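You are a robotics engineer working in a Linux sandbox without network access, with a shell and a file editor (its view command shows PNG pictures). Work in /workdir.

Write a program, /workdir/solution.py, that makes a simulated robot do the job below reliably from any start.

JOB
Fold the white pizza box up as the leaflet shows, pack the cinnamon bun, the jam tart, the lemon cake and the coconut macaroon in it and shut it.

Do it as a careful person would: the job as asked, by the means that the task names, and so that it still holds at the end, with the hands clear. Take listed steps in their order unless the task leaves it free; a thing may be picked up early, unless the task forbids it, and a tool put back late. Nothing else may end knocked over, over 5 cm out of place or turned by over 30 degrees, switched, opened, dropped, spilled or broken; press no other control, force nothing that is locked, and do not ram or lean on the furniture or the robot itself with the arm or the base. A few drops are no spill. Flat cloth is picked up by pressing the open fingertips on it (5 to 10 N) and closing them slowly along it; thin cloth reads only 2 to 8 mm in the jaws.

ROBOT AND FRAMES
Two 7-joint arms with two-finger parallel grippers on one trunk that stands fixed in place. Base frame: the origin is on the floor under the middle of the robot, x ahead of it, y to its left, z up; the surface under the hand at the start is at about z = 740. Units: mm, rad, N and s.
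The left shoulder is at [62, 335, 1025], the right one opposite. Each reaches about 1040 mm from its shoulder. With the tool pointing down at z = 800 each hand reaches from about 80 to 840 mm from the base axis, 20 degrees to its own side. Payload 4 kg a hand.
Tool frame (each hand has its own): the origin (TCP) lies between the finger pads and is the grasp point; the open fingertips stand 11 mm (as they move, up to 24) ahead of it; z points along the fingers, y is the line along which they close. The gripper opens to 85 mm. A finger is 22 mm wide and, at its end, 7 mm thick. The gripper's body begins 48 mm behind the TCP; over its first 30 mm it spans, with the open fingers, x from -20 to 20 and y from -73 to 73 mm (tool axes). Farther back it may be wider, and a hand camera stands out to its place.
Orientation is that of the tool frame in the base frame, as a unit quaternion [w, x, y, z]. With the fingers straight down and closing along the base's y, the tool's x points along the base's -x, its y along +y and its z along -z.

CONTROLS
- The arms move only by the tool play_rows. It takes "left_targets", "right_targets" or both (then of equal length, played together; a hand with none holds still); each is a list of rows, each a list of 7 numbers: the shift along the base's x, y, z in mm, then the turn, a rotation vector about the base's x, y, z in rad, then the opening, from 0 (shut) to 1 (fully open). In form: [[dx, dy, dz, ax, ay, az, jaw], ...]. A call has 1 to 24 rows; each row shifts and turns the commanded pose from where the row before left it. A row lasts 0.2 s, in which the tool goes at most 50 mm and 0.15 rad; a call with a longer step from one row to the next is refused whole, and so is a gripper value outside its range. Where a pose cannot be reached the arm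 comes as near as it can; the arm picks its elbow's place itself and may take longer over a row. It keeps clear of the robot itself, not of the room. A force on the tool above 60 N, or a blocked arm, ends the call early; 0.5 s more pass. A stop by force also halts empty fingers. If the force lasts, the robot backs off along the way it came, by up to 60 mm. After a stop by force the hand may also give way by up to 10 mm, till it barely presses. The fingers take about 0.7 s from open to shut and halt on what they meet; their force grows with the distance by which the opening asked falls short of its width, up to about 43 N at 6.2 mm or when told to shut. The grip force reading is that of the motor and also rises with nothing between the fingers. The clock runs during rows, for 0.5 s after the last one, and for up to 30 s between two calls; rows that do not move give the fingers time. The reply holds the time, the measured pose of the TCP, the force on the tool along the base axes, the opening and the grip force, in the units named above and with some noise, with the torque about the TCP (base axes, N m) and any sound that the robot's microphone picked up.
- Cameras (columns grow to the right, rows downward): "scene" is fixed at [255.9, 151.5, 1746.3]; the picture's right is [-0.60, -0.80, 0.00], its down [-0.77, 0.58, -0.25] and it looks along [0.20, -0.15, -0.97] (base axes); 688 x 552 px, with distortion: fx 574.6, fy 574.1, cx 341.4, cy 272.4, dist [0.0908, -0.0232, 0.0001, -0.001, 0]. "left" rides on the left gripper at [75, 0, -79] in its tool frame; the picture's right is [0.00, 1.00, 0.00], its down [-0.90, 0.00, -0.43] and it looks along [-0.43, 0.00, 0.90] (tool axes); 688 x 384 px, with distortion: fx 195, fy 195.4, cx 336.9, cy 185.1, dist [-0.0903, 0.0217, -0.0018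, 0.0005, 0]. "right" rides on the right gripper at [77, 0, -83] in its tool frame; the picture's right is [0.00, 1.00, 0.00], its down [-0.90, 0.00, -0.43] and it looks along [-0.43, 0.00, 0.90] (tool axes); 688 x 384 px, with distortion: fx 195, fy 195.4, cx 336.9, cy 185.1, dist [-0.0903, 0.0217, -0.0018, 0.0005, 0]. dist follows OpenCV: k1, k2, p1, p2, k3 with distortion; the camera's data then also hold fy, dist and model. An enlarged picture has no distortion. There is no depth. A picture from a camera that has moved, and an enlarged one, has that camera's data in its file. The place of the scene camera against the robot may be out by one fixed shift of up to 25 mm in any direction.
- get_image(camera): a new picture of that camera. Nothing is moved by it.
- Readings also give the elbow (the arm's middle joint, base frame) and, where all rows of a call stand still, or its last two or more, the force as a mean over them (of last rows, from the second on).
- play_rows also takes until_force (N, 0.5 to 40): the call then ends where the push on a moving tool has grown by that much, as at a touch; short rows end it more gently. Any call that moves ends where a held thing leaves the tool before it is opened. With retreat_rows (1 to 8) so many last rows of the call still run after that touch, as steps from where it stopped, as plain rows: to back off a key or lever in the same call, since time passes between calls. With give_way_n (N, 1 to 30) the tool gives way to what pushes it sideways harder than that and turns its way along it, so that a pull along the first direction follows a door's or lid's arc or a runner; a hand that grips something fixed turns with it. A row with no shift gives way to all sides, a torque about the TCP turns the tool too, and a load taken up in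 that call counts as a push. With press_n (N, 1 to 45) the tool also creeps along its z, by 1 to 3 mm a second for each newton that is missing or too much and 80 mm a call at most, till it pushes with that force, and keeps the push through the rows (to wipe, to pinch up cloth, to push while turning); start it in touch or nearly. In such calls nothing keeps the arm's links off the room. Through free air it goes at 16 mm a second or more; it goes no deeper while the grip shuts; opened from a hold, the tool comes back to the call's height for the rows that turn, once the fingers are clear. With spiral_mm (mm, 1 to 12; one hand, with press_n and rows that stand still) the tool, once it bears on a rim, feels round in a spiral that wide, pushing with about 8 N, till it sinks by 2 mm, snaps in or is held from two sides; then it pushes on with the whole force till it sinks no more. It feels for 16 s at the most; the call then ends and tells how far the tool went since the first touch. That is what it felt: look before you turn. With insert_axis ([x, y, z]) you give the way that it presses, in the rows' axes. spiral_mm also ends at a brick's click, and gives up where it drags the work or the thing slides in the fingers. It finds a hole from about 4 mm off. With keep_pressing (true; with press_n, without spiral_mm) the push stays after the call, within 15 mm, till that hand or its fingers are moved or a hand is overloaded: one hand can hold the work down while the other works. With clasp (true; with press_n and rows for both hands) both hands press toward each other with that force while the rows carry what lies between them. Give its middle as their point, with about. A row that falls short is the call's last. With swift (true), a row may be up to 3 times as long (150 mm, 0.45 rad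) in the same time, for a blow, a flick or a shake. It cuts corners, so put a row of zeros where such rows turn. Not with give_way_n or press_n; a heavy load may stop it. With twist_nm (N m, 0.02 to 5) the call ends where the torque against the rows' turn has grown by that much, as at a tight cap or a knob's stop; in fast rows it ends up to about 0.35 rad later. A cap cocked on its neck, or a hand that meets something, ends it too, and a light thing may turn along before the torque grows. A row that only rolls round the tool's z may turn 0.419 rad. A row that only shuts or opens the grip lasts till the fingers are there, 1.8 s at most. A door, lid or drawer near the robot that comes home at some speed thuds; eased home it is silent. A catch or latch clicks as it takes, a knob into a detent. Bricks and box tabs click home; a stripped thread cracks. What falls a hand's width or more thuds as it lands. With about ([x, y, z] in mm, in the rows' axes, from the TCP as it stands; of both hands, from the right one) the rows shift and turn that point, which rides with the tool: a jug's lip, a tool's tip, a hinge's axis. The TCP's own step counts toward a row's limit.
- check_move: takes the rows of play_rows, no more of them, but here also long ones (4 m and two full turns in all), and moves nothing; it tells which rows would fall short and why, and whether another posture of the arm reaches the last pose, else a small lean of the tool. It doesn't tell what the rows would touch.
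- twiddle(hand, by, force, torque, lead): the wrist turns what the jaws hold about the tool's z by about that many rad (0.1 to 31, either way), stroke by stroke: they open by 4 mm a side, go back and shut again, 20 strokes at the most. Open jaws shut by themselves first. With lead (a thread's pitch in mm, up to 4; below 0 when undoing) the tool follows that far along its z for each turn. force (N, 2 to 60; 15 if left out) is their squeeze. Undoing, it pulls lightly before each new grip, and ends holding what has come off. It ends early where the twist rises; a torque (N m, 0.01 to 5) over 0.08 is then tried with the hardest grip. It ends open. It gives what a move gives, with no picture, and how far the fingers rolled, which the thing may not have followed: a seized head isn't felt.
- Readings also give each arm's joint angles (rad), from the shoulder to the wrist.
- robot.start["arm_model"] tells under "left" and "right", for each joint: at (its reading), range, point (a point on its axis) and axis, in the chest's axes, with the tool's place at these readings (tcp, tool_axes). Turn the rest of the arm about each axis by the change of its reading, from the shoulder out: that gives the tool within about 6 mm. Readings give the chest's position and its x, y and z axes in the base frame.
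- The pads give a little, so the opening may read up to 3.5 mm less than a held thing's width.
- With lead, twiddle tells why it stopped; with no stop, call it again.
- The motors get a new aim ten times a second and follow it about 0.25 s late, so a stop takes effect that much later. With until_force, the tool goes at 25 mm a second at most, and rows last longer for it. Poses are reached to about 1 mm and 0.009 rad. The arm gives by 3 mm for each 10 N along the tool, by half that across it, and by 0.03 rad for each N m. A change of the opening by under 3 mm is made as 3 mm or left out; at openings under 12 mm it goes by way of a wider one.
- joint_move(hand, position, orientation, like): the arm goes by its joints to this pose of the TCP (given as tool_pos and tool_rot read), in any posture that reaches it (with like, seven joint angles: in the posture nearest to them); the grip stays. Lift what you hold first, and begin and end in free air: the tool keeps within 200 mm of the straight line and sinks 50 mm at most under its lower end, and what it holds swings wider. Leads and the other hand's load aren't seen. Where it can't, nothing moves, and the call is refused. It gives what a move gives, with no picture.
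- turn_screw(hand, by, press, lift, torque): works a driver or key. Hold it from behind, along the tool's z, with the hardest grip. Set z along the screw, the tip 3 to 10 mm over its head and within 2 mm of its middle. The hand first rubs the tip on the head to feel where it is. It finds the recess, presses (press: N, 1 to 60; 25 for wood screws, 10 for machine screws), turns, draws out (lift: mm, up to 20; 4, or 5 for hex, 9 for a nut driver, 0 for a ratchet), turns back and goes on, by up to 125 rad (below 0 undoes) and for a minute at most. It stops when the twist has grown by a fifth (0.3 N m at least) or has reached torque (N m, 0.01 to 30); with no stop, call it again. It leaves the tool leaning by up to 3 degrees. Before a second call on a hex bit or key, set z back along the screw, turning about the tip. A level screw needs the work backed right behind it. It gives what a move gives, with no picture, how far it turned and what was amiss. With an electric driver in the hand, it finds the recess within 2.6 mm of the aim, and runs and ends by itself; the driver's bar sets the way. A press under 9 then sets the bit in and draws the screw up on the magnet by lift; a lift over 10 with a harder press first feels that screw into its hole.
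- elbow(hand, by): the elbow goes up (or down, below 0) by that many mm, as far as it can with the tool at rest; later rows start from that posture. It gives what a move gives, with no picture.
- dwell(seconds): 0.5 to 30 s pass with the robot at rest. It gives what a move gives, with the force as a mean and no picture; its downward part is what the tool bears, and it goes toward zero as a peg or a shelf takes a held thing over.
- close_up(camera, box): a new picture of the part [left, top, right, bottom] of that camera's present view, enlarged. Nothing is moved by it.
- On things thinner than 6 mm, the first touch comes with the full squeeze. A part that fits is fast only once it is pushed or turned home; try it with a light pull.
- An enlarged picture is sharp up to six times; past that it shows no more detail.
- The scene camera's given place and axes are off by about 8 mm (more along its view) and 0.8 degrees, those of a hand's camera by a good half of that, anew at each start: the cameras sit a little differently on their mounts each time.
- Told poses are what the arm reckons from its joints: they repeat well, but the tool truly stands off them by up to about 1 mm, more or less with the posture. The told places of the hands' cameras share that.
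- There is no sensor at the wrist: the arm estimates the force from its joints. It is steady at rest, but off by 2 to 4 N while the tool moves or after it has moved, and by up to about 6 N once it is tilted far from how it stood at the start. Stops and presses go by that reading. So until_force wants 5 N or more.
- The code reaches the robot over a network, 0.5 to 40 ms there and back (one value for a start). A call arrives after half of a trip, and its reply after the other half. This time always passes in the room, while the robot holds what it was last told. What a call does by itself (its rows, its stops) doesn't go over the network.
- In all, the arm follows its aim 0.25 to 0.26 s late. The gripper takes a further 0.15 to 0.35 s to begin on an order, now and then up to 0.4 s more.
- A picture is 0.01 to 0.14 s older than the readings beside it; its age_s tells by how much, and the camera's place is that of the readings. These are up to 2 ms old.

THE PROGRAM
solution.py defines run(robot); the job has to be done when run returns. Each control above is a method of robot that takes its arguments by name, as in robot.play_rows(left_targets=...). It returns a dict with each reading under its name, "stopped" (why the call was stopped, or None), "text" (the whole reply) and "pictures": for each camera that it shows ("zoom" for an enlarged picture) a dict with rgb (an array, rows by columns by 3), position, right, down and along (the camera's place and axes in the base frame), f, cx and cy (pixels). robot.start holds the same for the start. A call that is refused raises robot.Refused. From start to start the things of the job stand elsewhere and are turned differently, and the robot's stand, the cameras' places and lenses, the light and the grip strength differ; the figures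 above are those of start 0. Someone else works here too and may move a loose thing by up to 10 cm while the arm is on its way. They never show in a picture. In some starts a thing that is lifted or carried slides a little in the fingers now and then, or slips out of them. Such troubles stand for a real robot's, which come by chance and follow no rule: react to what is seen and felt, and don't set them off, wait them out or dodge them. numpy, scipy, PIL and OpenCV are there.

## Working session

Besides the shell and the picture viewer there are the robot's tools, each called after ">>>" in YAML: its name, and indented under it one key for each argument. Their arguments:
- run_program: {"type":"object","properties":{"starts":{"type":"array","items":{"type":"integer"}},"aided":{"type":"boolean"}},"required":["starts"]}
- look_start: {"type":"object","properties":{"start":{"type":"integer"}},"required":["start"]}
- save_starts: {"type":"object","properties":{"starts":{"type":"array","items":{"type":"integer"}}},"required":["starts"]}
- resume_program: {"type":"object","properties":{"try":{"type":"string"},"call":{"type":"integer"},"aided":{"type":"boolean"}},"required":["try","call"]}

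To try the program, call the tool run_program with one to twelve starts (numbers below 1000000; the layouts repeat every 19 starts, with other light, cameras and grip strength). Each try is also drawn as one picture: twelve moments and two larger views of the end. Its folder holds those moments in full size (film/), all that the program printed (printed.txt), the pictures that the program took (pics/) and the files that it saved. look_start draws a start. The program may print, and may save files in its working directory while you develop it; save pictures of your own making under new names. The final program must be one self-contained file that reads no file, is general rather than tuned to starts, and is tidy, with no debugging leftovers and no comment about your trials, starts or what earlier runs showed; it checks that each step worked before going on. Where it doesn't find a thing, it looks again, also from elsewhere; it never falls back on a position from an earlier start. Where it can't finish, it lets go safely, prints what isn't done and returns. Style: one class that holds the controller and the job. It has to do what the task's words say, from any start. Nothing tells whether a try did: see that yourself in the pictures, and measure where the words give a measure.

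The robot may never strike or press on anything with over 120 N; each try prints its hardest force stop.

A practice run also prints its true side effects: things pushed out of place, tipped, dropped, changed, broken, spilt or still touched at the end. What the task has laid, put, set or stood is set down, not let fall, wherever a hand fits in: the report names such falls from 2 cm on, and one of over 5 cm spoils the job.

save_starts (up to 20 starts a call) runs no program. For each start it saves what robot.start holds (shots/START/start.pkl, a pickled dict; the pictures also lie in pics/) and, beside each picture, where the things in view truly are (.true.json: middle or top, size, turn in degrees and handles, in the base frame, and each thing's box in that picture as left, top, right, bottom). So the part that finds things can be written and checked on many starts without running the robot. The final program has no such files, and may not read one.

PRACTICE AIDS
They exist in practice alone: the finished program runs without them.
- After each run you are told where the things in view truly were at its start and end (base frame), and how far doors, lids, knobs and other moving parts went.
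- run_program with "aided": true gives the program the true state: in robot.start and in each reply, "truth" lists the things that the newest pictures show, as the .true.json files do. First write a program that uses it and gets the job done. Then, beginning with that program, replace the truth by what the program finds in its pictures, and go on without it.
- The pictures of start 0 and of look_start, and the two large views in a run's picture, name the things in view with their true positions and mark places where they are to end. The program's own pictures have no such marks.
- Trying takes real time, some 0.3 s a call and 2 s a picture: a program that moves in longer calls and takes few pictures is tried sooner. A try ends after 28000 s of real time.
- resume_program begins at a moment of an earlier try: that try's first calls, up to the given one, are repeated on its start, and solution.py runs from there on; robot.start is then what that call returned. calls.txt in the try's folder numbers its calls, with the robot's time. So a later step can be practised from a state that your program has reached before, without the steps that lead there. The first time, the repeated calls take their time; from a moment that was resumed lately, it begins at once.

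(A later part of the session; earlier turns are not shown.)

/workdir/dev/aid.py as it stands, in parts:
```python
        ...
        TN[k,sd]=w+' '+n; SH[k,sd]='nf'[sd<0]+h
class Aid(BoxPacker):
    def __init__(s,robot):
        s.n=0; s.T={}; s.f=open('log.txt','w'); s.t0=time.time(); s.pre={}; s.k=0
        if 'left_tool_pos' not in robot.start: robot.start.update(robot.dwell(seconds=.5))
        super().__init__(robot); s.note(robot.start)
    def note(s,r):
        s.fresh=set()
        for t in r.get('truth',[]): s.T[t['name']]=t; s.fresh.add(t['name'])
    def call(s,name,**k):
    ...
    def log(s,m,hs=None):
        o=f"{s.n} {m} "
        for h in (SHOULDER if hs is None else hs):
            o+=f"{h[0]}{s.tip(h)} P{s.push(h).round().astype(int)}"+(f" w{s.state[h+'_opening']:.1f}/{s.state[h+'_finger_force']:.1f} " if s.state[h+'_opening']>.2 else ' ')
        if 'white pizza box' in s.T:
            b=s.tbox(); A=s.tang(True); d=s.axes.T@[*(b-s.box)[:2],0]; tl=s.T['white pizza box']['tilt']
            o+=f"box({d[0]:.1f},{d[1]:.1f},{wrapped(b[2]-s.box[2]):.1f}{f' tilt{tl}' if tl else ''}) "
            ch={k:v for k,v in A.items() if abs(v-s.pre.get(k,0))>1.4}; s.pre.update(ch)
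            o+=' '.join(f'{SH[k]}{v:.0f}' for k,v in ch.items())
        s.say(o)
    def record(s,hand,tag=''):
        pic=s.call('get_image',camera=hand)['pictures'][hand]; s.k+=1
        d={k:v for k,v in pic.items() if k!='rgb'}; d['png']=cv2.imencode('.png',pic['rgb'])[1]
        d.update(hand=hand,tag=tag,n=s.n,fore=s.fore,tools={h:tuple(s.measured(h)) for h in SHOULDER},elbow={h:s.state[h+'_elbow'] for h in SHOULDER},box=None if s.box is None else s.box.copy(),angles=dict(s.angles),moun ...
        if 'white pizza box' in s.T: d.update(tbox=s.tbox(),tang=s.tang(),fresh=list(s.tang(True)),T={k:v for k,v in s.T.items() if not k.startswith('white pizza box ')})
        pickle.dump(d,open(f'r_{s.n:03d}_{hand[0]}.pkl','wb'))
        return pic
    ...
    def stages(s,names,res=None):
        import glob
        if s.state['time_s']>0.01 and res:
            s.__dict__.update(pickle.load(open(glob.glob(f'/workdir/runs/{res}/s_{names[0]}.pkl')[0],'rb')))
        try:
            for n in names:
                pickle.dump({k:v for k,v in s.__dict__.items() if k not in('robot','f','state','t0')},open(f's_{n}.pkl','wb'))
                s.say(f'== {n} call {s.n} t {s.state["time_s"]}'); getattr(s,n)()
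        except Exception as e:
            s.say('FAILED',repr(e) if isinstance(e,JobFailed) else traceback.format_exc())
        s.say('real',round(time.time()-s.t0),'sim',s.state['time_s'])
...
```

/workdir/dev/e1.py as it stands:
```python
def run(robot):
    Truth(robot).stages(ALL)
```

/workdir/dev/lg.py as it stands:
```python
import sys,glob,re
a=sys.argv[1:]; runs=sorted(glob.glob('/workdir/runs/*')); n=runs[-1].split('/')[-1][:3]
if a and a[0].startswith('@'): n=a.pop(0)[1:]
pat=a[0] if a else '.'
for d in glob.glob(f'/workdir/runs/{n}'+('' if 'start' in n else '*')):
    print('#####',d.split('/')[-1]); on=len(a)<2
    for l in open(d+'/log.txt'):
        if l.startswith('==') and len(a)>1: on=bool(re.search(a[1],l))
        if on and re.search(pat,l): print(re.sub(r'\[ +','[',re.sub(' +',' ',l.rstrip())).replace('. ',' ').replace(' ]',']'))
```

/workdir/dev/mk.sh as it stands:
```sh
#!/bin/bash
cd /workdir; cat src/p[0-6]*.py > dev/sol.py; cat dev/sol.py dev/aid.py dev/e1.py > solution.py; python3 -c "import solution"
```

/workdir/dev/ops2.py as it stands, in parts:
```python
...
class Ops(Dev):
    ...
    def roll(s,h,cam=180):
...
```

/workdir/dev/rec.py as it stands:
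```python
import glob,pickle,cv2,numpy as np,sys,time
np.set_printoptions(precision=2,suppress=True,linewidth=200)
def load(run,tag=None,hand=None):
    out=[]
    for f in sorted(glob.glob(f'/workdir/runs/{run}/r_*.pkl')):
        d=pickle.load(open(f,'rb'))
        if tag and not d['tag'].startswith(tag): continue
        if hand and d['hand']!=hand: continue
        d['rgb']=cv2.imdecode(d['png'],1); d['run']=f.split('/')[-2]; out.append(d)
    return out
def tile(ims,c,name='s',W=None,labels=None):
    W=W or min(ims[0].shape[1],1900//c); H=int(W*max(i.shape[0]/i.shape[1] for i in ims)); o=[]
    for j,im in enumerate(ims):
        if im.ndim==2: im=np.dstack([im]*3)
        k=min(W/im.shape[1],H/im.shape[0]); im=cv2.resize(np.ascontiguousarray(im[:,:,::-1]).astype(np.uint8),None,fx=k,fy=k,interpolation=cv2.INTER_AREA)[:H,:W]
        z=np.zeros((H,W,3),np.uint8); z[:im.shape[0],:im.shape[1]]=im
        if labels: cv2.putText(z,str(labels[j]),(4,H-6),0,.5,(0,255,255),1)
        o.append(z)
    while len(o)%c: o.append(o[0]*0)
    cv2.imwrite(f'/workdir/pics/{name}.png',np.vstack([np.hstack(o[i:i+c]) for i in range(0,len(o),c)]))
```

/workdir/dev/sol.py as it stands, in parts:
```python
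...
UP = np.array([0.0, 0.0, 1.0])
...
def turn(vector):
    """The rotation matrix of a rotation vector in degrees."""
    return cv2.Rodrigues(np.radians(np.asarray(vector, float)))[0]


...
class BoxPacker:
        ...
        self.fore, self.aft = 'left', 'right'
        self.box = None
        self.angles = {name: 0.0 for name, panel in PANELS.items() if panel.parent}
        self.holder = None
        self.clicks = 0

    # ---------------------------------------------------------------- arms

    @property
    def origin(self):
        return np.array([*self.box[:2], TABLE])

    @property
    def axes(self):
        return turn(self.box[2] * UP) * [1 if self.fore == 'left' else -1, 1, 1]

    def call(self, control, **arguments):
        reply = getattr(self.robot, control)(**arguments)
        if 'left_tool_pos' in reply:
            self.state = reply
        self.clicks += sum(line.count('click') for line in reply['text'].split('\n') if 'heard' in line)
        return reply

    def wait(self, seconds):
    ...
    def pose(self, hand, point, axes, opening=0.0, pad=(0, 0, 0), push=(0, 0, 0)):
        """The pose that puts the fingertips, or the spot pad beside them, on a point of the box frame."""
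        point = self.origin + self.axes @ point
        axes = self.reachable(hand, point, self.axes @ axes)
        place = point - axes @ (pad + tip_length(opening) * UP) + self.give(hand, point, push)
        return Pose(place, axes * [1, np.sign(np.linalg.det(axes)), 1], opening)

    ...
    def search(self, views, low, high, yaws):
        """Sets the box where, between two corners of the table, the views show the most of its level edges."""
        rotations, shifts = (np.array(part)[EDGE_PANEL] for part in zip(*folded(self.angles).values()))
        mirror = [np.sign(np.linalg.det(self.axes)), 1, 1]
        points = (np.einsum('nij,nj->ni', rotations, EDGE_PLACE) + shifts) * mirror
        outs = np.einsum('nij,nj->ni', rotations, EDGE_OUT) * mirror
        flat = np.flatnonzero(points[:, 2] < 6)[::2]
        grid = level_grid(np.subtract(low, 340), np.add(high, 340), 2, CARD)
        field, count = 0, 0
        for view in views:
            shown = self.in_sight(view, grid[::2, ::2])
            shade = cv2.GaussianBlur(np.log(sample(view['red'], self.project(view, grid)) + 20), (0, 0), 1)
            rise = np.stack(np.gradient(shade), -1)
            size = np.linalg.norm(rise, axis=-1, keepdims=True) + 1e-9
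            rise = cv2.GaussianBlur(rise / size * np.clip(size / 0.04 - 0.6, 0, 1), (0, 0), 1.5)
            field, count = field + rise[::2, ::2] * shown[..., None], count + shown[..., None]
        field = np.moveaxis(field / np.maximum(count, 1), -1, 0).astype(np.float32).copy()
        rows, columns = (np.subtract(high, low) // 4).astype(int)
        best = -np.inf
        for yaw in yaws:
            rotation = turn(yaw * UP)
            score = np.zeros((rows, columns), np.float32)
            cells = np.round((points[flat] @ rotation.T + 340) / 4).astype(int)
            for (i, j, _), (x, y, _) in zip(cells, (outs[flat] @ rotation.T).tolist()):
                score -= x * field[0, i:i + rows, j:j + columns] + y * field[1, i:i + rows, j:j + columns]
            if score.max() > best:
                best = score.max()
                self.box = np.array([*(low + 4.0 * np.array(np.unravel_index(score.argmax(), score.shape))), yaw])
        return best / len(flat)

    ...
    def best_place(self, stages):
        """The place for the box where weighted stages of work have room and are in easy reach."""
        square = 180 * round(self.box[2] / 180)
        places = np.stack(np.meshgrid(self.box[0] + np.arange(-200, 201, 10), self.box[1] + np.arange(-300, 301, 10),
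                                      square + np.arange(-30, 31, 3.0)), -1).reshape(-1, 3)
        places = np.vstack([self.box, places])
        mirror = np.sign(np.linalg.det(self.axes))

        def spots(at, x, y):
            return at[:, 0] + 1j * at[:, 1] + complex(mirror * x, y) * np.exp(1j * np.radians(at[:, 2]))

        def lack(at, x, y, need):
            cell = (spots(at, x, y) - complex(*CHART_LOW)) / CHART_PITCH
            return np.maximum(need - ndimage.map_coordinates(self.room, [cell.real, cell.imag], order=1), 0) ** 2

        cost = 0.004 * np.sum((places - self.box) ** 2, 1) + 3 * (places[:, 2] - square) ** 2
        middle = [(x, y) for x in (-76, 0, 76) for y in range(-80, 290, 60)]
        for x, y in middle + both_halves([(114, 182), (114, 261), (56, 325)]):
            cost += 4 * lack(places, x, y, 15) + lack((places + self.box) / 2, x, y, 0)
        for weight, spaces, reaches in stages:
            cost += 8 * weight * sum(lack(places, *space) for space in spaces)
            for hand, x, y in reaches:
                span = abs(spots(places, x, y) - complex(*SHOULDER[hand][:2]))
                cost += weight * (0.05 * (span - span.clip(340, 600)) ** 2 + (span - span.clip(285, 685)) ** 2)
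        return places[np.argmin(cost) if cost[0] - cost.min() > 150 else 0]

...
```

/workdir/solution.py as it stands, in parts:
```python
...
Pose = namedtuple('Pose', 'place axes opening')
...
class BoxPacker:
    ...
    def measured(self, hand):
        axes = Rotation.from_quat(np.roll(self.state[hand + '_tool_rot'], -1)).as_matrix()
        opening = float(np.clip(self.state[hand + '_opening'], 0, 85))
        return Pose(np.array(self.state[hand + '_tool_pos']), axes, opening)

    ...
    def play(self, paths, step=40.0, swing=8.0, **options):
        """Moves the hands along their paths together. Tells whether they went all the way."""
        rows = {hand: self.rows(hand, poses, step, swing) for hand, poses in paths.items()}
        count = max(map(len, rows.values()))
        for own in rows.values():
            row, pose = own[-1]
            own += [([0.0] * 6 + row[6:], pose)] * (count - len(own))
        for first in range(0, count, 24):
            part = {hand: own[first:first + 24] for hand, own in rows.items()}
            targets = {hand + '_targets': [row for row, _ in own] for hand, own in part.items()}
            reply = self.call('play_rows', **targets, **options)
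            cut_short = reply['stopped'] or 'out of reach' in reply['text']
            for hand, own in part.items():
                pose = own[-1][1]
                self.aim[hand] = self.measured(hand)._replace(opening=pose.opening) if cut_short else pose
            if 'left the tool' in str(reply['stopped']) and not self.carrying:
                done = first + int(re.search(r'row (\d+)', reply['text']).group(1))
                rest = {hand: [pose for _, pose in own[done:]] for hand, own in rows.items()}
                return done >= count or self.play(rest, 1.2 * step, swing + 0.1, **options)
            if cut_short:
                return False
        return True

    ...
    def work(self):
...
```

>>> run_program:
  starts: [3,8,16,18]
  aided: true

```text
start 3: the program ran to its end; ended at 0 s after 0 calls; force stops 0; side effects: none; picture: runs/034_start3/film.png
truly, at the start (base frame, mm): white pizza box middle [499.0, -278.0, 741.0], turned 177.0 degrees; cinnamon bun middle [423.0, 219.0, 759.0], turned -113.0 degrees; white pizza box inside top [499.0, -279.0, 743.0], turned 177.0 degrees; jam tart middle [391.0, 142.0, 759.0], turned -33.0 degrees; lemon cake middle [501.0, 186.0, 760.0], turned 47.0 degrees; coconut macaroon middle [468.0, 109.0, 761.0], turned 127.0 degrees; white pizza box front wall middle [505.0, -172.0, 742.0], turned to 0.0 degrees (shut 90.0, open 0.0); white pizza box wall top middle [506.0, -144.0, 742.0], turned to -0.0 degrees (shut 90.0, open 0.0); white pizza box inner wall middle [508.0, -116.0, 742.0], turned to -0.0 degrees (shut 90.0, open 0.0); white pizza box left front ear middle [606.0, -176.0, 741.0], turned to -0.0 degrees (shut 90.0, open 0.0); pizza box leaflet middle [730.0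, -207.0, 873.0], turned -94.0 degrees; white pizza box right front ear middle [404.0, -165.0, 742.0], turned to 0.0 degrees (shut 90.0, open 0.0); white pizza box left side middle [600.0, -283.0, 741.0], turned to -0.0 degrees (shut 90.0, open 0.0); white pizza box right side middle [398.0, -272.0, 741.0], turned to 0.0 degrees (shut 90.0, open 0.0); small cake board middle [446.0, 164.0, 744.0], turned 67.0 degrees; white pizza box back wall middle [493.0, -384.0, 742.0], turned to 0.3 degrees (shut 90.0, open 0.0)
truly, at the end (base frame, mm): white pizza box middle [499.0, -278.0, 741.0], turned 177.0 degrees; cinnamon bun middle [423.0, 219.0, 759.0], turned -113.0 degrees; white pizza box inside top [499.0, -279.0, 743.0], turned 177.0 degrees; jam tart middle [391.0, 142.0, 759.0], turned -33.0 degrees; lemon cake middle [501.0, 186.0, 760.0], turned 47.0 degrees; coconut macaroon middle [468.0, 109.0, 761.0], turned 127.0 degrees; white pizza box front wall middle [505.0, -172.0, 742.0], turned to 0.0 degrees (shut 90.0, open 0.0); white pizza box wall top middle [506.0, -144.0, 742.0], turned to -0.0 degrees (shut 90.0, open 0.0); white pizza box inner wall middle [508.0, -116.0, 742.0], turned to -0.0 degrees (shut 90.0, open 0.0); white pizza box left front ear middle [606.0, -176.0, 741.0], turned to -0.0 degrees (shut 90.0, open 0.0); pizza box leaflet middle [730.0, -207.0, 873.0], turned -94.0 degrees; white pizza box right front ear middle [404.0, -165.0, 742.0], turned to 0.0 degrees (shut 90.0, open 0.0); white pizza box left side middle [600.0, -283.0, 741.0], turned to -0.0 degrees (shut 90.0, open 0.0); white pizza box right side middle [398.0, -272.0, 741.0], turned to 0.0 degrees (shut 90.0, open 0.0); small cake board middle [446.0, 164.0, 744.0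], turned 67.0 degrees; white pizza box back wall middle [493.0, -384.0, 742.0], turned to 0.3 degrees (shut 90.0, open 0.0)
truly, parts that move: white pizza box front wall turns from 90 (shut) to 0 (open) degrees: 0 at the start, 0 to 0 on the way, 0 at the end; white pizza box wall top turns from 90 (shut) to 0 (open) degrees: -0 at the start, -0 to -0 on the way, -0 at the end; white pizza box inner wall turns from 90 (shut) to 0 (open) degrees: -0 at the start, -0 to -0 on the way, -0 at the end; white pizza box left front ear turns from 90 (shut) to 0 (open) degrees: -0 at the start, -0 to -0 on the way, -0 at the end; white pizza box right front ear turns from 90 (shut) to 0 (open) degrees: 0 at the start, 0 to 0 on the way, 0 at the end; white pizza box left side turns from 90 (shut) to 0 (open) degrees: -0 at the start, -0 to -0 on the way, -0 at the end; white pizza box right side turns from 90 (shut) to 0 (open) degrees: 0 at the start, 0 to 0 on the way, 0 at the end; white pizza box back wall turns from 90 (shut) to 0 (open) degrees: 0.3 at the start, 0.3 to 0.3 on the way, 0.3 at the end

start 8: the program ran to its end; ended at 0 s after 0 calls; force stops 0; side effects: none; picture: runs/034_start8/film.png
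truly, at the start (base frame, mm): white pizza box middle [619.0, -272.0, 741.0], turned 158.0 degrees; cinnamon bun middle [530.0, 26.0, 759.0], turned 48.0 degrees; white pizza box inside top [619.0, -274.0, 743.0], turned 158.0 degrees; jam tart middle [587.0, 88.0, 759.0], turned 128.0 degrees; lemon cake middle [468.0, 82.0, 760.0], turned -152.0 degrees; coconut macaroon middle [524.0, 144.0, 761.0], turned -72.0 degrees; white pizza box right back ear middle [487.0, -333.0, 741.0], turned to 0.0 degrees (shut 90.0, open 0.0); white pizza box back wall middle [580.0, -371.0, 741.0], turned to -0.0 degrees (shut 90.0, open 0.0); white pizza box right lid wing middle [457.0, -434.0, 741.0], turned to 0.0 degrees (shut 90.0, open 0.0); white pizza box lid middle [543.0, -465.0, 741.0], turned to 0.0 degrees (shut 90.0, open 0.0); white pizza box right side middle [525.0, -235.0, 741.0], turned to -0.0 degrees (shut 90.0, open 0.0); white pizza box left back ear middle [674.0, -408.0, 741.0], turned to 0.0 degrees (shut 90.0, open 0.0); white pizza box left lid wing middle [626.0, -501.0, 741.0], turned to 0.0 degrees (shut 90.0, open 0.0); white pizza box lid flap middle [508.0, -554.0, 741.0], turned to 0.0 degrees (shut 90.0, open 0.0); small cake board middle [527.0, 85.0, 744.0], turned -132.0 degrees; white pizza box left side middle [714.0, -309.0, 741.0], turned to -0.0 degrees (shut 90.0, open 0.0)
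truly, at the end (base frame, mm): white pizza box middle [619.0, -272.0, 741.0], turned 158.0 degrees; cinnamon bun middle [530.0, 26.0, 759.0], turned 48.0 degrees; white pizza box inside top [619.0, -274.0, 743.0], turned 158.0 degrees; jam tart middle [587.0, 88.0, 759.0], turned 128.0 degrees; lemon cake middle [468.0, 82.0, 760.0], turned -152.0 degrees; coconut macaroon middle [524.0, 144.0, 761.0], turned -72.0 degrees; white pizza box right back ear middle [487.0, -333.0, 741.0], turned to 0.0 degrees (shut 90.0, open 0.0); white pizza box back wall middle [580.0, -371.0, 741.0], turned to -0.0 degrees (shut 90.0, open 0.0); white pizza box right lid wing middle [457.0, -434.0, 741.0], turned to 0.0 degrees (shut 90.0, open 0.0); white pizza box lid middle [543.0, -465.0, 741.0], turned to 0.0 degrees (shut 90.0, open 0.0); white pizza box right side middle [525.0, -235.0, 741.0], turned to -0.0 degrees (shut 90.0, open 0.0); white pizza box left back ear middle [674.0, -408.0, 741.0], turned to 0.0 degrees (shut 90.0, open 0.0); white pizza box left lid wing middle [626.0, -501.0, 741.0], turned to 0.0 degrees (shut 90.0, open 0.0); white pizza box lid flap middle [508.0, -554.0, 741.0], turned to 0.0 degrees (shut 90.0, open 0.0); small cake board middle [527.0, 85.0, 744.0], turned -132.0 degrees; white pizza box left side middle [714.0, -309.0, 741.0], turned to -0.0 degrees (shut 90.0, open 0.0)
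truly, parts that move: white pizza box right back ear turns from 90 (shut) to 0 (open) degrees: 0 at the start, 0 to 0 on the way, 0 at the end; white pizza box back wall turns from 90 (shut) to 0 (open) degrees: -0 at the start, -0 to -0 on the way, -0 at the end; white pizza box right lid wing turns from 90 (shut) to 0 (open) degrees: 0 at the start, 0 to 0 on the way, 0 at the end; white pizza box lid turns from 90 (shut) to 0 (open) degrees: 0 at the start, 0 to 0 on the way, 0 at the end; white pizza box right side turns from 90 (shut) to 0 (open) degrees: -0 at the start, -0 to -0 on the way, -0 at the end; white pizza box left back ear turns from 90 (shut) to 0 (open) degrees: 0 at the start, 0 to 0 on the way, 0 at the end; white pizza box left lid wing turns from 90 (shut) to 0 (open) degrees: 0 at the start, 0 to 0 on the way, 0 at the end; white pizza box lid flap turns from 90 (shut) to 0 (open) degrees: 0 at the start, 0 to 0 on the way, 0 at the end

start 16: the program ran to its end; ended at 0 s after 0 calls; force stops 0; side effects: none; picture: runs/034_start16/film.png
truly, at the start (base frame, mm): white pizza box middle [328.0, -187.0, 741.0], turned -154.0 degrees; cinnamon bun middle [423.0, 121.0, 759.0], turned 115.0 degrees; white pizza box inside top [328.0, -188.0, 743.0], turned -154.0 degrees; jam tart middle [387.0, 197.0, 759.0], turned -165.0 degrees; lemon cake middle [347.0, 85.0, 760.0], turned -85.0 degrees; coconut macaroon middle [311.0, 161.0, 761.0], turned -5.0 degrees; white pizza box left lid wing middle [501.0, -337.0, 741.0], turned to 0.0 degrees (shut 90.0, open 0.0); white pizza box lid middle [418.0, -373.0, 741.0], turned to 0.0 degrees (shut 90.0, open 0.0); white pizza box left back ear middle [465.0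, -238.0, 741.0], turned to 0.0 degrees (shut 90.0, open 0.0); white pizza box lid flap middle [460.0, -460.0, 741.0], turned to 0.0 degrees (shut 90.0, open 0.0); white pizza box back wall middle [374.0, -282.0, 741.0], turned to -0.0 degrees (shut 90.0, open 0.0); white pizza box right lid wing middle [337.0, -416.0, 741.0], turned to 0.0 degrees (shut 90.0, open 0.0); white pizza box left side middle [419.0, -143.0, 741.0], turned to -0.0 degrees (shut 90.0, open 0.0); white pizza box right back ear middle [283.0, -326.0, 741.0], turned to 0.0 degrees (shut 90.0, open 0.0); small cake board middle [367.0, 141.0, 744.0], turned -65.0 degrees; small red t-shirt middle [673.0, -551.0, 772.0], its own corners (two of the hem, then the upper outer ends) [[594.0, -555.0, 741.0], [666.0, -547.0, 741.0], [722.0, -649.0, 741.0], [618.0, -474.0, 741.0]], the middle of its top edge [757.0, -573.0, 745.0], 20% lying open
truly, at the end (base frame, mm): white pizza box middle [328.0, -187.0, 741.0], turned -154.0 degrees; cinnamon bun middle [423.0, 121.0, 759.0], turned 115.0 degrees; white pizza box inside top [328.0, -188.0, 743.0], turned -154.0 degrees; jam tart middle [387.0, 197.0, 759.0], turned -165.0 degrees; lemon cake middle [347.0, 85.0, 760.0], turned -85.0 degrees; coconut macaroon middle [311.0, 161.0, 761.0], turned -5.0 degrees; white pizza box left lid wing middle [501.0, -337.0, 741.0], turned to 0.0 degrees (shut 90.0, open 0.0); white pizza box lid middle [418.0, -373.0, 741.0], turned to 0.0 degrees (shut 90.0, open 0.0); white pizza box left back ear middle [465.0, -238.0, 741.0], turned to 0.0 degrees (shut 90.0, open 0.0); white pizza box lid flap middle [460.0, -460.0, 741.0], turned to 0.0 degrees (shut 90.0, open 0.0); white pizza box back wall middle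 [374.0, -282.0, 741.0], turned to -0.0 degrees (shut 90.0, open 0.0); white pizza box right lid wing middle [337.0, -416.0, 741.0], turned to 0.0 degrees (shut 90.0, open 0.0); white pizza box left side middle [419.0, -143.0, 741.0], turned to -0.0 degrees (shut 90.0, open 0.0); white pizza box right back ear middle [283.0, -326.0, 741.0], turned to 0.0 degrees (shut 90.0, open 0.0); small cake board middle [367.0, 141.0, 744.0], turned -65.0 degrees; small red t-shirt middle [673.0, -551.0, 772.0], its own corners (two of the hem, then the upper outer ends) [[594.0, -555.0, 741.0], [666.0, -547.0, 741.0], [722.0, -649.0, 741.0], [618.0, -474.0, 741.0]], the middle of its top edge [757.0, -573.0, 745.0], 20% lying open
truly, parts that move: white pizza box left lid wing turns from 90 (shut) to 0 (open) degrees: 0 at the start, 0 to 0 on the way, 0 at the end; white pizza box lid turns from 90 (shut) to 0 (open) degrees: 0 at the start, 0 to 0 on the way, 0 at the end; white pizza box left back ear turns from 90 (shut) to 0 (open) degrees: 0 at the start, 0 to 0 on the way, 0 at the end; white pizza box lid flap turns from 90 (shut) to 0 (open) degrees: 0 at the start, 0 to 0 on the way, 0 at the end; white pizza box back wall turns from 90 (shut) to 0 (open) degrees: -0 at the start, -0 to -0 on the way, -0 at the end; white pizza box right lid wing turns from 90 (shut) to 0 (open) degrees: 0 at the start, 0 to 0 on the way, 0 at the end; white pizza box left side turns from 90 (shut) to 0 (open) degrees: -0 at the start, -0 to -0 on the way, -0 at the end; white pizza box right back ear turns from 90 (shut) to 0 (open) degrees: 0 at the start, 0 to 0 on the way, 0 at the end

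start 18: the program ran to its end; ended at 0 s after 0 calls; force stops 0; side effects: none; picture: runs/034_start18/film.png
truly, at the start (base frame, mm): white pizza box middle [382.0, -202.0, 741.0], turned 11.0 degrees; cinnamon bun middle [509.0, 250.0, 759.0], turned 133.0 degrees; white pizza box inside top [382.0, -201.0, 743.0], turned 11.0 degrees; jam tart middle [452.0, 312.0, 759.0], turned -147.0 degrees; lemon cake middle [448.0, 193.0, 760.0], turned -67.0 degrees; coconut macaroon middle [390.0, 254.0, 761.0], turned 13.0 degrees; small cake board middle [450.0, 252.0, 744.0], turned -47.0 degrees; white pizza box right back ear middle [461.0, -79.0, 741.0], turned to 0.0 degrees (shut 90.0, open 0.0); white pizza box back wall middle [362.0, -98.0, 741.0], turned to -0.0 degrees (shut 90.0, open 0.0); white pizza box right lid wing middle [431.0, 22.0, 741.0], turned to 0.0 degrees (shut 90.0, open 0.0); white pizza box right side middle [481.0, -183.0, 741.0], turned to -0.0 degrees (shut 90.0, open 0.0); white pizza box lid middle [342.0, 1.0, 741.0], turned to 0.0 degrees (shut 90.0, open 0.0); white pizza box left back ear middle [263.0, -118.0, 741.0], turned to 0.0 degrees (shut 90.0, open 0.0); white pizza box left lid wing middle [252.0, -13.0, 741.0], turned to 0.0 degrees (shut 90.0, open 0.0); white pizza box lid flap middle [323.0, 96.0, 741.0], turned to 0.0 degrees (shut 90.0, open 0.0); pizza box leaflet middle [757.0, -156.0, 873.0], turned -78.0 degrees
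truly, at the end (base frame, mm): white pizza box middle [382.0, -202.0, 741.0], turned 11.0 degrees; cinnamon bun middle [509.0, 250.0, 759.0], turned 133.0 degrees; white pizza box inside top [382.0, -201.0, 743.0], turned 11.0 degrees; jam tart middle [452.0, 312.0, 759.0], turned -147.0 degrees; lemon cake middle [448.0, 193.0, 760.0], turned -67.0 degrees; coconut macaroon middle [390.0, 254.0, 761.0], turned 13.0 degrees; small cake board middle [450.0, 252.0, 744.0], turned -47.0 degrees; white pizza box right back ear middle [461.0, -79.0, 741.0], turned to 0.0 degrees (shut 90.0, open 0.0); white pizza box back wall middle [362.0, -98.0, 741.0], turned to -0.0 degrees (shut 90.0, open 0.0); white pizza box right lid wing middle [431.0, 22.0, 741.0], turned to 0.0 degrees (shut 90.0, open 0.0); white pizza box right side middle [481.0, -183.0, 741.0], turned to -0.0 degrees (shut 90.0, open 0.0); white pizza box lid middle [342.0, 1.0, 741.0], turned to 0.0 degrees (shut 90.0, open 0.0); white pizza box left back ear middle [263.0, -118.0, 741.0], turned to 0.0 degrees (shut 90.0, open 0.0); white pizza box left lid wing middle [252.0, -13.0, 741.0], turned to 0.0 degrees (shut 90.0, open 0.0); white pizza box lid flap middle [323.0, 96.0, 741.0], turned to 0.0 degrees (shut 90.0, open 0.0); pizza box leaflet middle [757.0, -156.0, 873.0], turned -78.0 degrees
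truly, parts that move: white pizza box right back ear turns from 90 (shut) to 0 (open) degrees: 0 at the start, 0 to 0 on the way, 0 at the end; white pizza box back wall turns from 90 (shut) to 0 (open) degrees: -0 at the start, -0 to -0 on the way, -0 at the end; white pizza box right lid wing turns from 90 (shut) to 0 (open) degrees: 0 at the start, 0 to 0 on the way, 0 at the end; white pizza box right side turns from 90 (shut) to 0 (open) degrees: -0 at the start, -0 to -0 on the way, -0 at the end; white pizza box lid turns from 90 (shut) to 0 (open) degrees: 0 at the start, 0 to 0 on the way, 0 at the end; white pizza box left back ear turns from 90 (shut) to 0 (open) degrees: 0 at the start, 0 to 0 on the way, 0 at the end; white pizza box left lid wing turns from 90 (shut) to 0 (open) degrees: 0 at the start, 0 to 0 on the way, 0 at the end; white pizza box lid flap turns from 90 (shut) to 0 (open) degrees: 0 at the start, 0 to 0 on the way, 0 at the end
```

```bash
cd /workdir/dev; python3 lg.py '==|!|FAIL|real|Error|File'
```

```text
##### 034_start8
FAILED Traceback (most recent call last):
 File "solution.py", line 1088, in stages
_pickle.PicklingError: Can't pickle <class '<run_path>.Pose'>: import of module '<run_path>' failed
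real 0 sim 0.0
##### 034_start16
FAILED Traceback (most recent call last):
 File "solution.py", line 1088, in stages
_pickle.PicklingError: Can't pickle <class '<run_path>.Pose'>: import of module '<run_path>' failed
real 0 sim 0.0
##### 034_start3
FAILED Traceback (most recent call last):
 File "solution.py", line 1088, in stages
_pickle.PicklingError: Can't pickle <class '<run_path>.Pose'>: import of module '<run_path>' failed
real 0 sim 0.0
##### 034_start18
FAILED Traceback (most recent call last):
 File "solution.py", line 1088, in stages
_pickle.PicklingError: Can't pickle <class '<run_path>.Pose'>: import of module '<run_path>' failed
real 0 sim 0.0
```

```bash
cd /workdir && wc -l src/* | tail -8 && python3 - <<'EOF'
p='/workdir/dev/aid.py'; s=open(p).read()
s=s.replace("""s_{names[0]}.pkl')[0],'rb')))
""","""s_{names[0]}.pkl')[0],'rb'))); s.aim={h:Pose(*v) for h,v in s.aim.items()}
""")
s=s.replace("pickle.dump({k:v for k,v in s.__dict__.items() if k not in('robot','f','state','t0')}","pickle.dump({k:v if k!='aim' else {h:tuple(a) for h,a in v.items()} for k,v in s.__dict__.items() if k not in('robot','f','state','t0')}")
open(p,'w').write(s)
EOF
cat > dev/mock.py <<'EOF'
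import os,sys,runpy
sys.path.insert(0,'/workdir/dev')
from rec import *
from scipy.spatial.transform import Rotation as Rot
os.makedirs('/tmp/mock',exist_ok=True); os.chdir('/tmp/mock')
G=runpy.run_path('/workdir/solution.py'); G=dict(G); R=load('033_start4')
import json
class Mock:
    class Refused(Exception): pass
    def __init__(s):
        s.start=pickle.load(open('/workdir/shots/4/start.pkl','rb')); s.s=dict(s.start); s.s.pop('pictures'); s.s['text']=''
        s.start['truth']=[t for c in('scene','left','right') for t in json.load(open(f'/workdir/shots/4/pics/000_{c}.true.json'))['things']]; s.i={'left':0,'right':0}
    def play_rows(s,**k):
        json.dumps(k)
        for h in('left','right'):
            rows=k.get(h+'_targets')
            if rows is None: continue
            assert 1<=len(rows)<=24
            for r in rows:
                assert np.linalg.norm(r[:3])<=50 and np.linalg.norm(r[3:6])<=.15 and 0<=r[6]<=1,r
                s.s[h+'_tool_pos']=list(np.add(s.s[h+'_tool_pos'],r[:3])); s.s[h+'_tool_rot']=np.roll((Rot.from_rotvec(r[3:6])*Rot.from_quat(np.roll(s.s[h+'_tool_rot'],-1))).as_quat(),1); s.s[h+'_opening']=max(2.8,r[6]*85)
            n=len(rows)
        s.s['time_s']+=.2*n+.5; return dict(s.s)
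    def dwell(s,seconds): assert .5<=seconds<=30; s.s['time_s']+=seconds; return dict(s.s)
    def joint_move(s,hand,position,orientation,like): json.dumps([position,orientation,like]); s.s[hand+'_tool_pos']=position; s.s[hand+'_tool_rot']=orientation; return dict(s.s)
    def get_image(s,camera):
        L=[r for r in R if r['hand']==camera]; s.i[camera]+=1; r=L[min(s.i[camera]-1,len(L)-1)]
        return dict(text='',stopped=None,pictures={camera:{k:r[k] for k in s.start['pictures']['left']}})
B=G['BoxPacker']; le=B.lift_edge
B.lift_edge=lambda s,*a:(le(s,*a),45)[1]
exec(open('/workdir/dev/mockx.py').read())
G['Dry']=type('Dry',(G.get('Truth',B),),X)
d=G['Dry'](Mock())
if 'Truth' in G:
    d.stages(G['ALL']); L=open('log.txt').read(); print(L[L.find('FAILED'):] if 'FAILED' in L else L.split('\n')[-2],d.n,d.k)
else: d.work(); print('ok')
EOF
echo "X={}" > dev/mockx.py; sed -i 's/python3 -c "import solution"/python3 dev\/mock.py/' dev/mk.sh; dev/mk.sh
```

```text
  116 src/p0_head.py
   41 src/p1_model.py
  141 src/p2_arm.py
  194 src/p3_eye.py
   33 src/p4_look.py
  178 src/p5_fold.py
  321 src/p6_job.py
 1024 total
FAILED Traceback (most recent call last):
  File "/workdir/solution.py", line 1089, in stages
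    s.say(f'== {n} call {s.n} t {s.state["time_s"]}'); getattr(s,n)()
                                                       ~~~~~~~~~~~~^^
  File "/workdir/solution.py", line 503, in survey
    if self.search(wide, (250, -450), (730, 350), np.arange(0, 360, 2.5)) < 0.2:
       ~~~~~~~~~~~^^^^^^^^^^^^^^^^^^^^^^^^^^^^^^^^^^^^^^^^^^^^^^^^^^^^^^^
  File "/workdir/solution.py", line 444, in search
    mirror = [np.sign(np.linalg.det(self.axes)), 1, 1]
                                    ^^^^^^^^^
  File "/workdir/solution.py", line 180, in axes
    return turn(self.box[2] * UP) * [1 if self.fore == 'left' else -1, 1, 1]
                ~~~~~~~~^^^
TypeError: 'NoneType' object is not subscriptable

real 0 sim 4.1
 9 4
```

```bash
cd /workdir && python3 - <<'EOF'
import glob
for p in glob.glob('/workdir/src/*.py'):
    s=open(p).read()
    s=s.replace("""    @property
    def axes(self):
        return turn(self.box[2] * UP) * [1 if self.fore == 'left' else -1, 1, 1]
""","""    @property
    def mirror(self):
        return np.array([1 if self.fore == 'left' else -1, 1, 1])

    @property
    def axes(self):
        return turn(self.box[2] * UP) * self.mirror
""")
    s=s.replace("        mirror = [np.sign(np.linalg.det(self.axes)), 1, 1]\n","").replace(") * mirror\n",") * self.mirror\n")
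    s=s.replace("        mirror = np.sign(np.linalg.det(self.axes))\n","").replace("complex(mirror * x","complex(self.mirror[0] * x")
    s=s.replace("[1, np.sign(np.linalg.det(axes)), 1]","[1, self.mirror[0], 1]")
    open(p,'w').write(s)
EOF
dev/mk.sh
```

```text
real 5 sim 629.5000000000007 410 84
```

>>> run_program:
  starts: [3,8,18]
  aided: true

```text
start 3: the program ran to its end; ended at 665 s after 391 calls; force stops 0; side effects: sale cake was dropped, not set down; lemon cake was let fall 5 cm into its place; picture: runs/035_start3/film.png
truly, at the start (base frame, mm): white pizza box middle [499.0, -278.0, 741.0], turned 177.0 degrees; cinnamon bun middle [423.0, 219.0, 759.0], turned -113.0 degrees; white pizza box inside top [499.0, -279.0, 743.0], turned 177.0 degrees; jam tart middle [391.0, 142.0, 759.0], turned -33.0 degrees; lemon cake middle [501.0, 186.0, 760.0], turned 47.0 degrees; coconut macaroon middle [468.0, 109.0, 761.0], turned 127.0 degrees; white pizza box front wall middle [505.0, -172.0, 742.0], turned to 0.0 degrees (shut 90.0, open 0.0); white pizza box wall top middle [506.0, -144.0, 742.0], turned to -0.0 degrees (shut 90.0, open 0.0); white pizza box inner wall middle [508.0, -116.0, 742.0], turned to -0.0 degrees (shut 90.0, open 0.0); white pizza box left front ear middle [606.0, -176.0, 741.0], turned to -0.0 degrees (shut 90.0, open 0.0); pizza box leaflet middle [730.0, -207.0, 873.0], turned -94.0 degrees; white pizza box right front ear middle [404.0, -165.0, 742.0], turned to 0.0 degrees (shut 90.0, open 0.0); white pizza box left side middle [600.0, -283.0, 741.0], turned to -0.0 degrees (shut 90.0, open 0.0); white pizza box right side middle [398.0, -272.0, 741.0], turned to 0.0 degrees (shut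 90.0, open 0.0); small cake board middle [446.0, 164.0, 744.0], turned 67.0 degrees; white pizza box back wall middle [493.0, -384.0, 742.0], turned to 0.3 degrees (shut 90.0, open 0.0)
truly, at the end (base frame, mm): white pizza box inside top [501.0, -156.0, 743.0], turned -172.0 degrees; jam tart middle [450.0, -45.0, 750.0], turned -31.0 degrees; white pizza box lid middle [502.0, -161.0, 790.0], turned to 92.6 degrees (shut 90.0, open 0.0); white pizza box back wall middle [513.0, -236.0, 766.0], turned to 87.6 degrees (shut 90.0, open 0.0); white pizza box right lid wing middle [432.0, -168.0, 771.0], turned to 95.4 degrees (shut 90.0, open 0.0); white pizza box right side middle [425.0, -165.0, 766.0], turned to 90.0 degrees (shut 90.0, open 0.0); small cake board middle [446.0, 163.0, 744.0], turned 68.0 degrees; white pizza box wall top middle [490.0, -76.0, 790.0], turned to 93.1 degrees (shut 90.0, open 0.0); white pizza box lid flap middle [491.0, -84.0, 770.0], turned to 87.0 degrees (shut 90.0, open 0.0); white pizza box left side middle [577.0, -143.0, 766.0], turned to 89.9 degrees (shut 90.0, open 0.0); white pizza box inner wall middle [490.0, -80.0, 766.0], turned to 86.0 degrees (shut 90.0, open 0.0); white pizza box front wall middle [489.0, -73.0, 766.0], turned to 89.4 degrees (shut 90.0, open 0.0); pizza box leaflet middle [731.0, -207.0, 873.0], turned -94.0 degrees
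truly, parts that move: white pizza box front wall turns from 90 (shut) to 0 (open) degrees: 0 at the start, -0.1 to 90.9 on the way, 89.4 at the end; white pizza box wall top turns from 90 (shut) to 0 (open) degrees: -0 at the start, -0.3 to 97.8 on the way, 93.1 at the end; white pizza box inner wall turns from 90 (shut) to 0 (open) degrees: -0 at the start, -2.2 to 105.5 on the way, 86 at the end; white pizza box left front ear turns from 90 (shut) to 0 (open) degrees: -0 at the start, -63.2 to 149.7 on the way, 89.6 at the end; white pizza box right front ear turns from 90 (shut) to 0 (open) degrees: 0 at the start, -63.1 to 151.4 on the way, 89.6 at the end; white pizza box left side turns from 90 (shut) to 0 (open) degrees: -0 at the start, -0 to 156.2 on the way, 89.9 at the end; white pizza box right side turns from 90 (shut) to 0 (open) degrees: 0 at the start, 0 to 156.1 on the way, 90 at the end; white pizza box back wall turns from 90 (shut) to 0 (open) degrees: 0.3 at the start, -0.5 to 90.5 on the way, 87.6 at the end

start 8: the program ran to its end; ended at 135 s after 88 calls; force stops 0; side effects: cake box is still touched; picture: runs/035_start8/film.png
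truly, at the start (base frame, mm): white pizza box middle [619.0, -272.0, 741.0], turned 158.0 degrees; cinnamon bun middle [530.0, 26.0, 759.0], turned 48.0 degrees; white pizza box inside top [619.0, -274.0, 743.0], turned 158.0 degrees; jam tart middle [587.0, 88.0, 759.0], turned 128.0 degrees; lemon cake middle [468.0, 82.0, 760.0], turned -152.0 degrees; coconut macaroon middle [524.0, 144.0, 761.0], turned -72.0 degrees; white pizza box right back ear middle [487.0, -333.0, 741.0], turned to 0.0 degrees (shut 90.0, open 0.0); white pizza box back wall middle [580.0, -371.0, 741.0], turned to -0.0 degrees (shut 90.0, open 0.0); white pizza box right lid wing middle [457.0, -434.0, 741.0], turned to 0.0 degrees (shut 90.0, open 0.0); white pizza box lid middle [543.0, -465.0, 741.0], turned to 0.0 degrees (shut 90.0, open 0.0); white pizza box right side middle [525.0, -235.0, 741.0], turned to -0.0 degrees (shut 90.0, open 0.0); white pizza box left back ear middle [674.0, -408.0, 741.0], turned to 0.0 degrees (shut 90.0, open 0.0); white pizza box left lid wing middle [626.0, -501.0, 741.0], turned to 0.0 degrees (shut 90.0, open 0.0); white pizza box lid flap middle [508.0, -554.0, 741.0], turned to 0.0 degrees (shut 90.0, open 0.0); small cake board middle [527.0, 85.0, 744.0], turned -132.0 degrees; white pizza box left side middle [714.0, -309.0, 741.0], turned to -0.0 degrees (shut 90.0, open 0.0)
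truly, at the end (base frame, mm): white pizza box middle [668.0, -260.0, 741.0], turned 179.0 degrees; cinnamon bun middle [530.0, 26.0, 759.0], turned 48.0 degrees; white pizza box inside top [668.0, -262.0, 743.0], turned 179.0 degrees; jam tart middle [587.0, 88.0, 759.0], turned 128.0 degrees; lemon cake middle [468.0, 82.0, 760.0], turned -152.0 degrees; coconut macaroon middle [524.0, 144.0, 761.0], turned -72.0 degrees; white pizza box front wall middle [671.0, -154.0, 742.0], turned to 0.1 degrees (shut 90.0, open 0.0); white pizza box right side middle [593.0, -259.0, 766.0], turned to 91.9 degrees (shut 90.0, open 0.0); white pizza box wall top middle [671.0, -126.0, 742.0], turned to -0.0 degrees (shut 90.0, open 0.0); white pizza box right front ear middle [579.0, -156.0, 767.0], turned to -32.2 degrees (shut 90.0, open 0.0); white pizza box right back ear middle [576.0, -360.0, 766.0], turned to -32.1 degrees (shut 90.0, open 0.0); white pizza box left side middle [770.0, -262.0, 742.0], turned to 0.0 degrees (shut 90.0, open 0.0); white pizza box inner wall middle [672.0, -99.0, 742.0], turned to -0.0 degrees (shut 90.0, open 0.0); white pizza box left front ear middle [772.0, -155.0, 742.0], turned to 0.0 degrees (shut 90.0, open 0.0); white pizza box back wall middle [666.0, -367.0, 742.0], turned to 0.1 degrees (shut 90.0, open 0.0); white pizza box left back ear middle [767.0, -368.0, 742.0], turned to 0.1 degrees (shut 90.0, open 0.0)
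truly, parts that move: white pizza box right back ear turns from 90 (shut) to 0 (open) degrees: 0 at the start, -63.2 to 0 on the way, -32.1 at the end; white pizza box back wall turns from 90 (shut) to 0 (open) degrees: -0 at the start, -0 to 0.1 on the way, 0.1 at the end; white pizza box right lid wing turns from 90 (shut) to 0 (open) degrees: 0 at the start, 0 to 0 on the way, 0 at the end; white pizza box lid turns from 90 (shut) to 0 (open) degrees: 0 at the start, -0.1 to 0 on the way, -0.1 at the end; white pizza box right side turns from 90 (shut) to 0 (open) degrees: -0 at the start, -0 to 156.2 on the way, 91.9 at the end; white pizza box left back ear turns from 90 (shut) to 0 (open) degrees: 0 at the start, 0 to 0.1 on the way, 0.1 at the end; white pizza box left lid wing turns from 90 (shut) to 0 (open) degrees: 0 at the start, 0 to 0 on the way, 0 at the end; white pizza box lid flap turns from 90 (shut) to 0 (open) degrees: 0 at the start, 0 to 0 on the way, 0 at the end

start 18: the program ran to its end; ended at 188 s after 128 calls; force stops 0; side effects: cake box is still touched; picture: runs/035_start18/film.png
truly, at the start (base frame, mm): white pizza box middle [382.0, -202.0, 741.0], turned 11.0 degrees; cinnamon bun middle [509.0, 250.0, 759.0], turned 133.0 degrees; white pizza box inside top [382.0, -201.0, 743.0], turned 11.0 degrees; jam tart middle [452.0, 312.0, 759.0], turned -147.0 degrees; lemon cake middle [448.0, 193.0, 760.0], turned -67.0 degrees; coconut macaroon middle [390.0, 254.0, 761.0], turned 13.0 degrees; small cake board middle [450.0, 252.0, 744.0], turned -47.0 degrees; white pizza box right back ear middle [461.0, -79.0, 741.0], turned to 0.0 degrees (shut 90.0, open 0.0); white pizza box back wall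 middle [362.0, -98.0, 741.0], turned to -0.0 degrees (shut 90.0, open 0.0); white pizza box right lid wing middle [431.0, 22.0, 741.0], turned to 0.0 degrees (shut 90.0, open 0.0); white pizza box right side middle [481.0, -183.0, 741.0], turned to -0.0 degrees (shut 90.0, open 0.0); white pizza box lid middle [342.0, 1.0, 741.0], turned to 0.0 degrees (shut 90.0, open 0.0); white pizza box left back ear middle [263.0, -118.0, 741.0], turned to 0.0 degrees (shut 90.0, open 0.0); white pizza box left lid wing middle [252.0, -13.0, 741.0], turned to 0.0 degrees (shut 90.0, open 0.0); white pizza box lid flap middle [323.0, 96.0, 741.0], turned to 0.0 degrees (shut 90.0, open 0.0); pizza box leaflet middle [757.0, -156.0, 873.0], turned -78.0 degrees
truly, at the end (base frame, mm): white pizza box middle [386.0, -202.0, 741.0], turned 10.0 degrees; cinnamon bun middle [509.0, 250.0, 759.0], turned 133.0 degrees; white pizza box inside top [386.0, -200.0, 743.0], turned 10.0 degrees; jam tart middle [452.0, 312.0, 759.0], turned -147.0 degrees; lemon cake middle [448.0, 193.0, 760.0], turned -67.0 degrees; coconut macaroon middle [390.0, 254.0, 761.0], turned 13.0 degrees; white pizza box left side middle [286.0, -220.0, 741.0], turned to 0.0 degrees (shut 90.0, open 0.0); white pizza box front wall middle [405.0, -307.0, 742.0], turned to 0.0 degrees (shut 90.0, open 0.0); white pizza box right side middle [461.0, -188.0, 766.0], turned to 89.8 degrees (shut 90.0, open 0.0); white pizza box wall top middle [410.0, -334.0, 742.0], turned to -0.0 degrees (shut 90.0, open 0.0); white pizza box right front ear middle [492.0, -289.0, 766.0], turned to -25.3 degrees (shut 90.0, open 0.0); white pizza box left back ear middle [268.0, -116.0, 742.0], turned to 0.0 degrees (shut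 90.0, open 0.0); white pizza box left front ear middle [306.0, -326.0, 742.0], turned to 0.0 degrees (shut 90.0, open 0.0); white pizza box inner wall middle [415.0, -361.0, 742.0], turned to -0.0 degrees (shut 90.0, open 0.0); white pizza box back wall middle [367.0, -98.0, 741.0], turned to 0.0 degrees (shut 90.0, open 0.0); white pizza box lid middle [349.0, 2.0, 741.0], turned to -0.0 degrees (shut 90.0, open 0.0)
truly, parts that move: white pizza box right back ear turns from 90 (shut) to 0 (open) degrees: 0 at the start, -56.2 to 0 on the way, -25.3 at the end; white pizza box back wall turns from 90 (shut) to 0 (open) degrees: -0 at the start, -0.1 to -0 on the way, 0 at the end; white pizza box right lid wing turns from 90 (shut) to 0 (open) degrees: 0 at the start, 0 to 0 on the way, 0 at the end; white pizza box right side turns from 90 (shut) to 0 (open) degrees: -0 at the start, -0 to 154.2 on the way, 89.8 at the end; white pizza box lid turns from 90 (shut) to 0 (open) degrees: 0 at the start, 0 to 0 on the way, -0 at the end; white pizza box left back ear turns from 90 (shut) to 0 (open) degrees: 0 at the start, 0 to 0 on the way, 0 at the end; white pizza box left lid wing turns from 90 (shut) to 0 (open) degrees: 0 at the start, 0 to 0 on the way, 0 at the end; white pizza box lid flap turns from 90 (shut) to 0 (open) degrees: 0 at the start, 0 to 0 on the way, 0 at the end
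```

```bash
cd /workdir/dev; python3 lg.py '==|!|FAIL|real|Error|File'
```

```text
##### 035_start8
== survey call 0 t 0.0
== fold_sides call 21 t 38.4
FAILED JobFailed('a side does not stay up')
real 297 sim 135.2
##### 035_start3
== survey call 0 t 0.0
== fold_sides call 21 t 38.5
== fold_ears call 97 t 157.8
== fold_front call 142 t 244.2
 ! 188 play_rows ['stages', 'fold_front', 'press_tabs'] ['heard: click, click']
== fold_back call 199 t 345.5
== fold_lid call 242 t 412.4
== pack_all call 306 t 520.1
 ! 331 play_rows ['stages', 'pack_all', 'pack'] ['stopped in row 2 (left hand): the held thing left the tool; the commanded pose is now the measured one']
 ! 351 play_rows ['stages', 'pack_all', 'pack'] ['left hand out of reach, approached as far as the arm can: row 2 (row 2: the arm would meet the other arm; short by 10.0 mm and 0.0 rad)']
== shut call 368 t 607.3
real 1556 sim 665.0
##### 035_start18
== survey call 0 t 0.0
== fold_sides call 21 t 38.9
 ! 61 play_rows ['stages', 'fold_sides', 'slide_box'] ['left hand out of reach, approached as far as the arm can: row 1 (row 1: the arm would meet the other arm; short by 5.0 mm and 0.017 rad)']
FAILED JobFailed('a side does not stay up')
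real 406 sim 188.2
```

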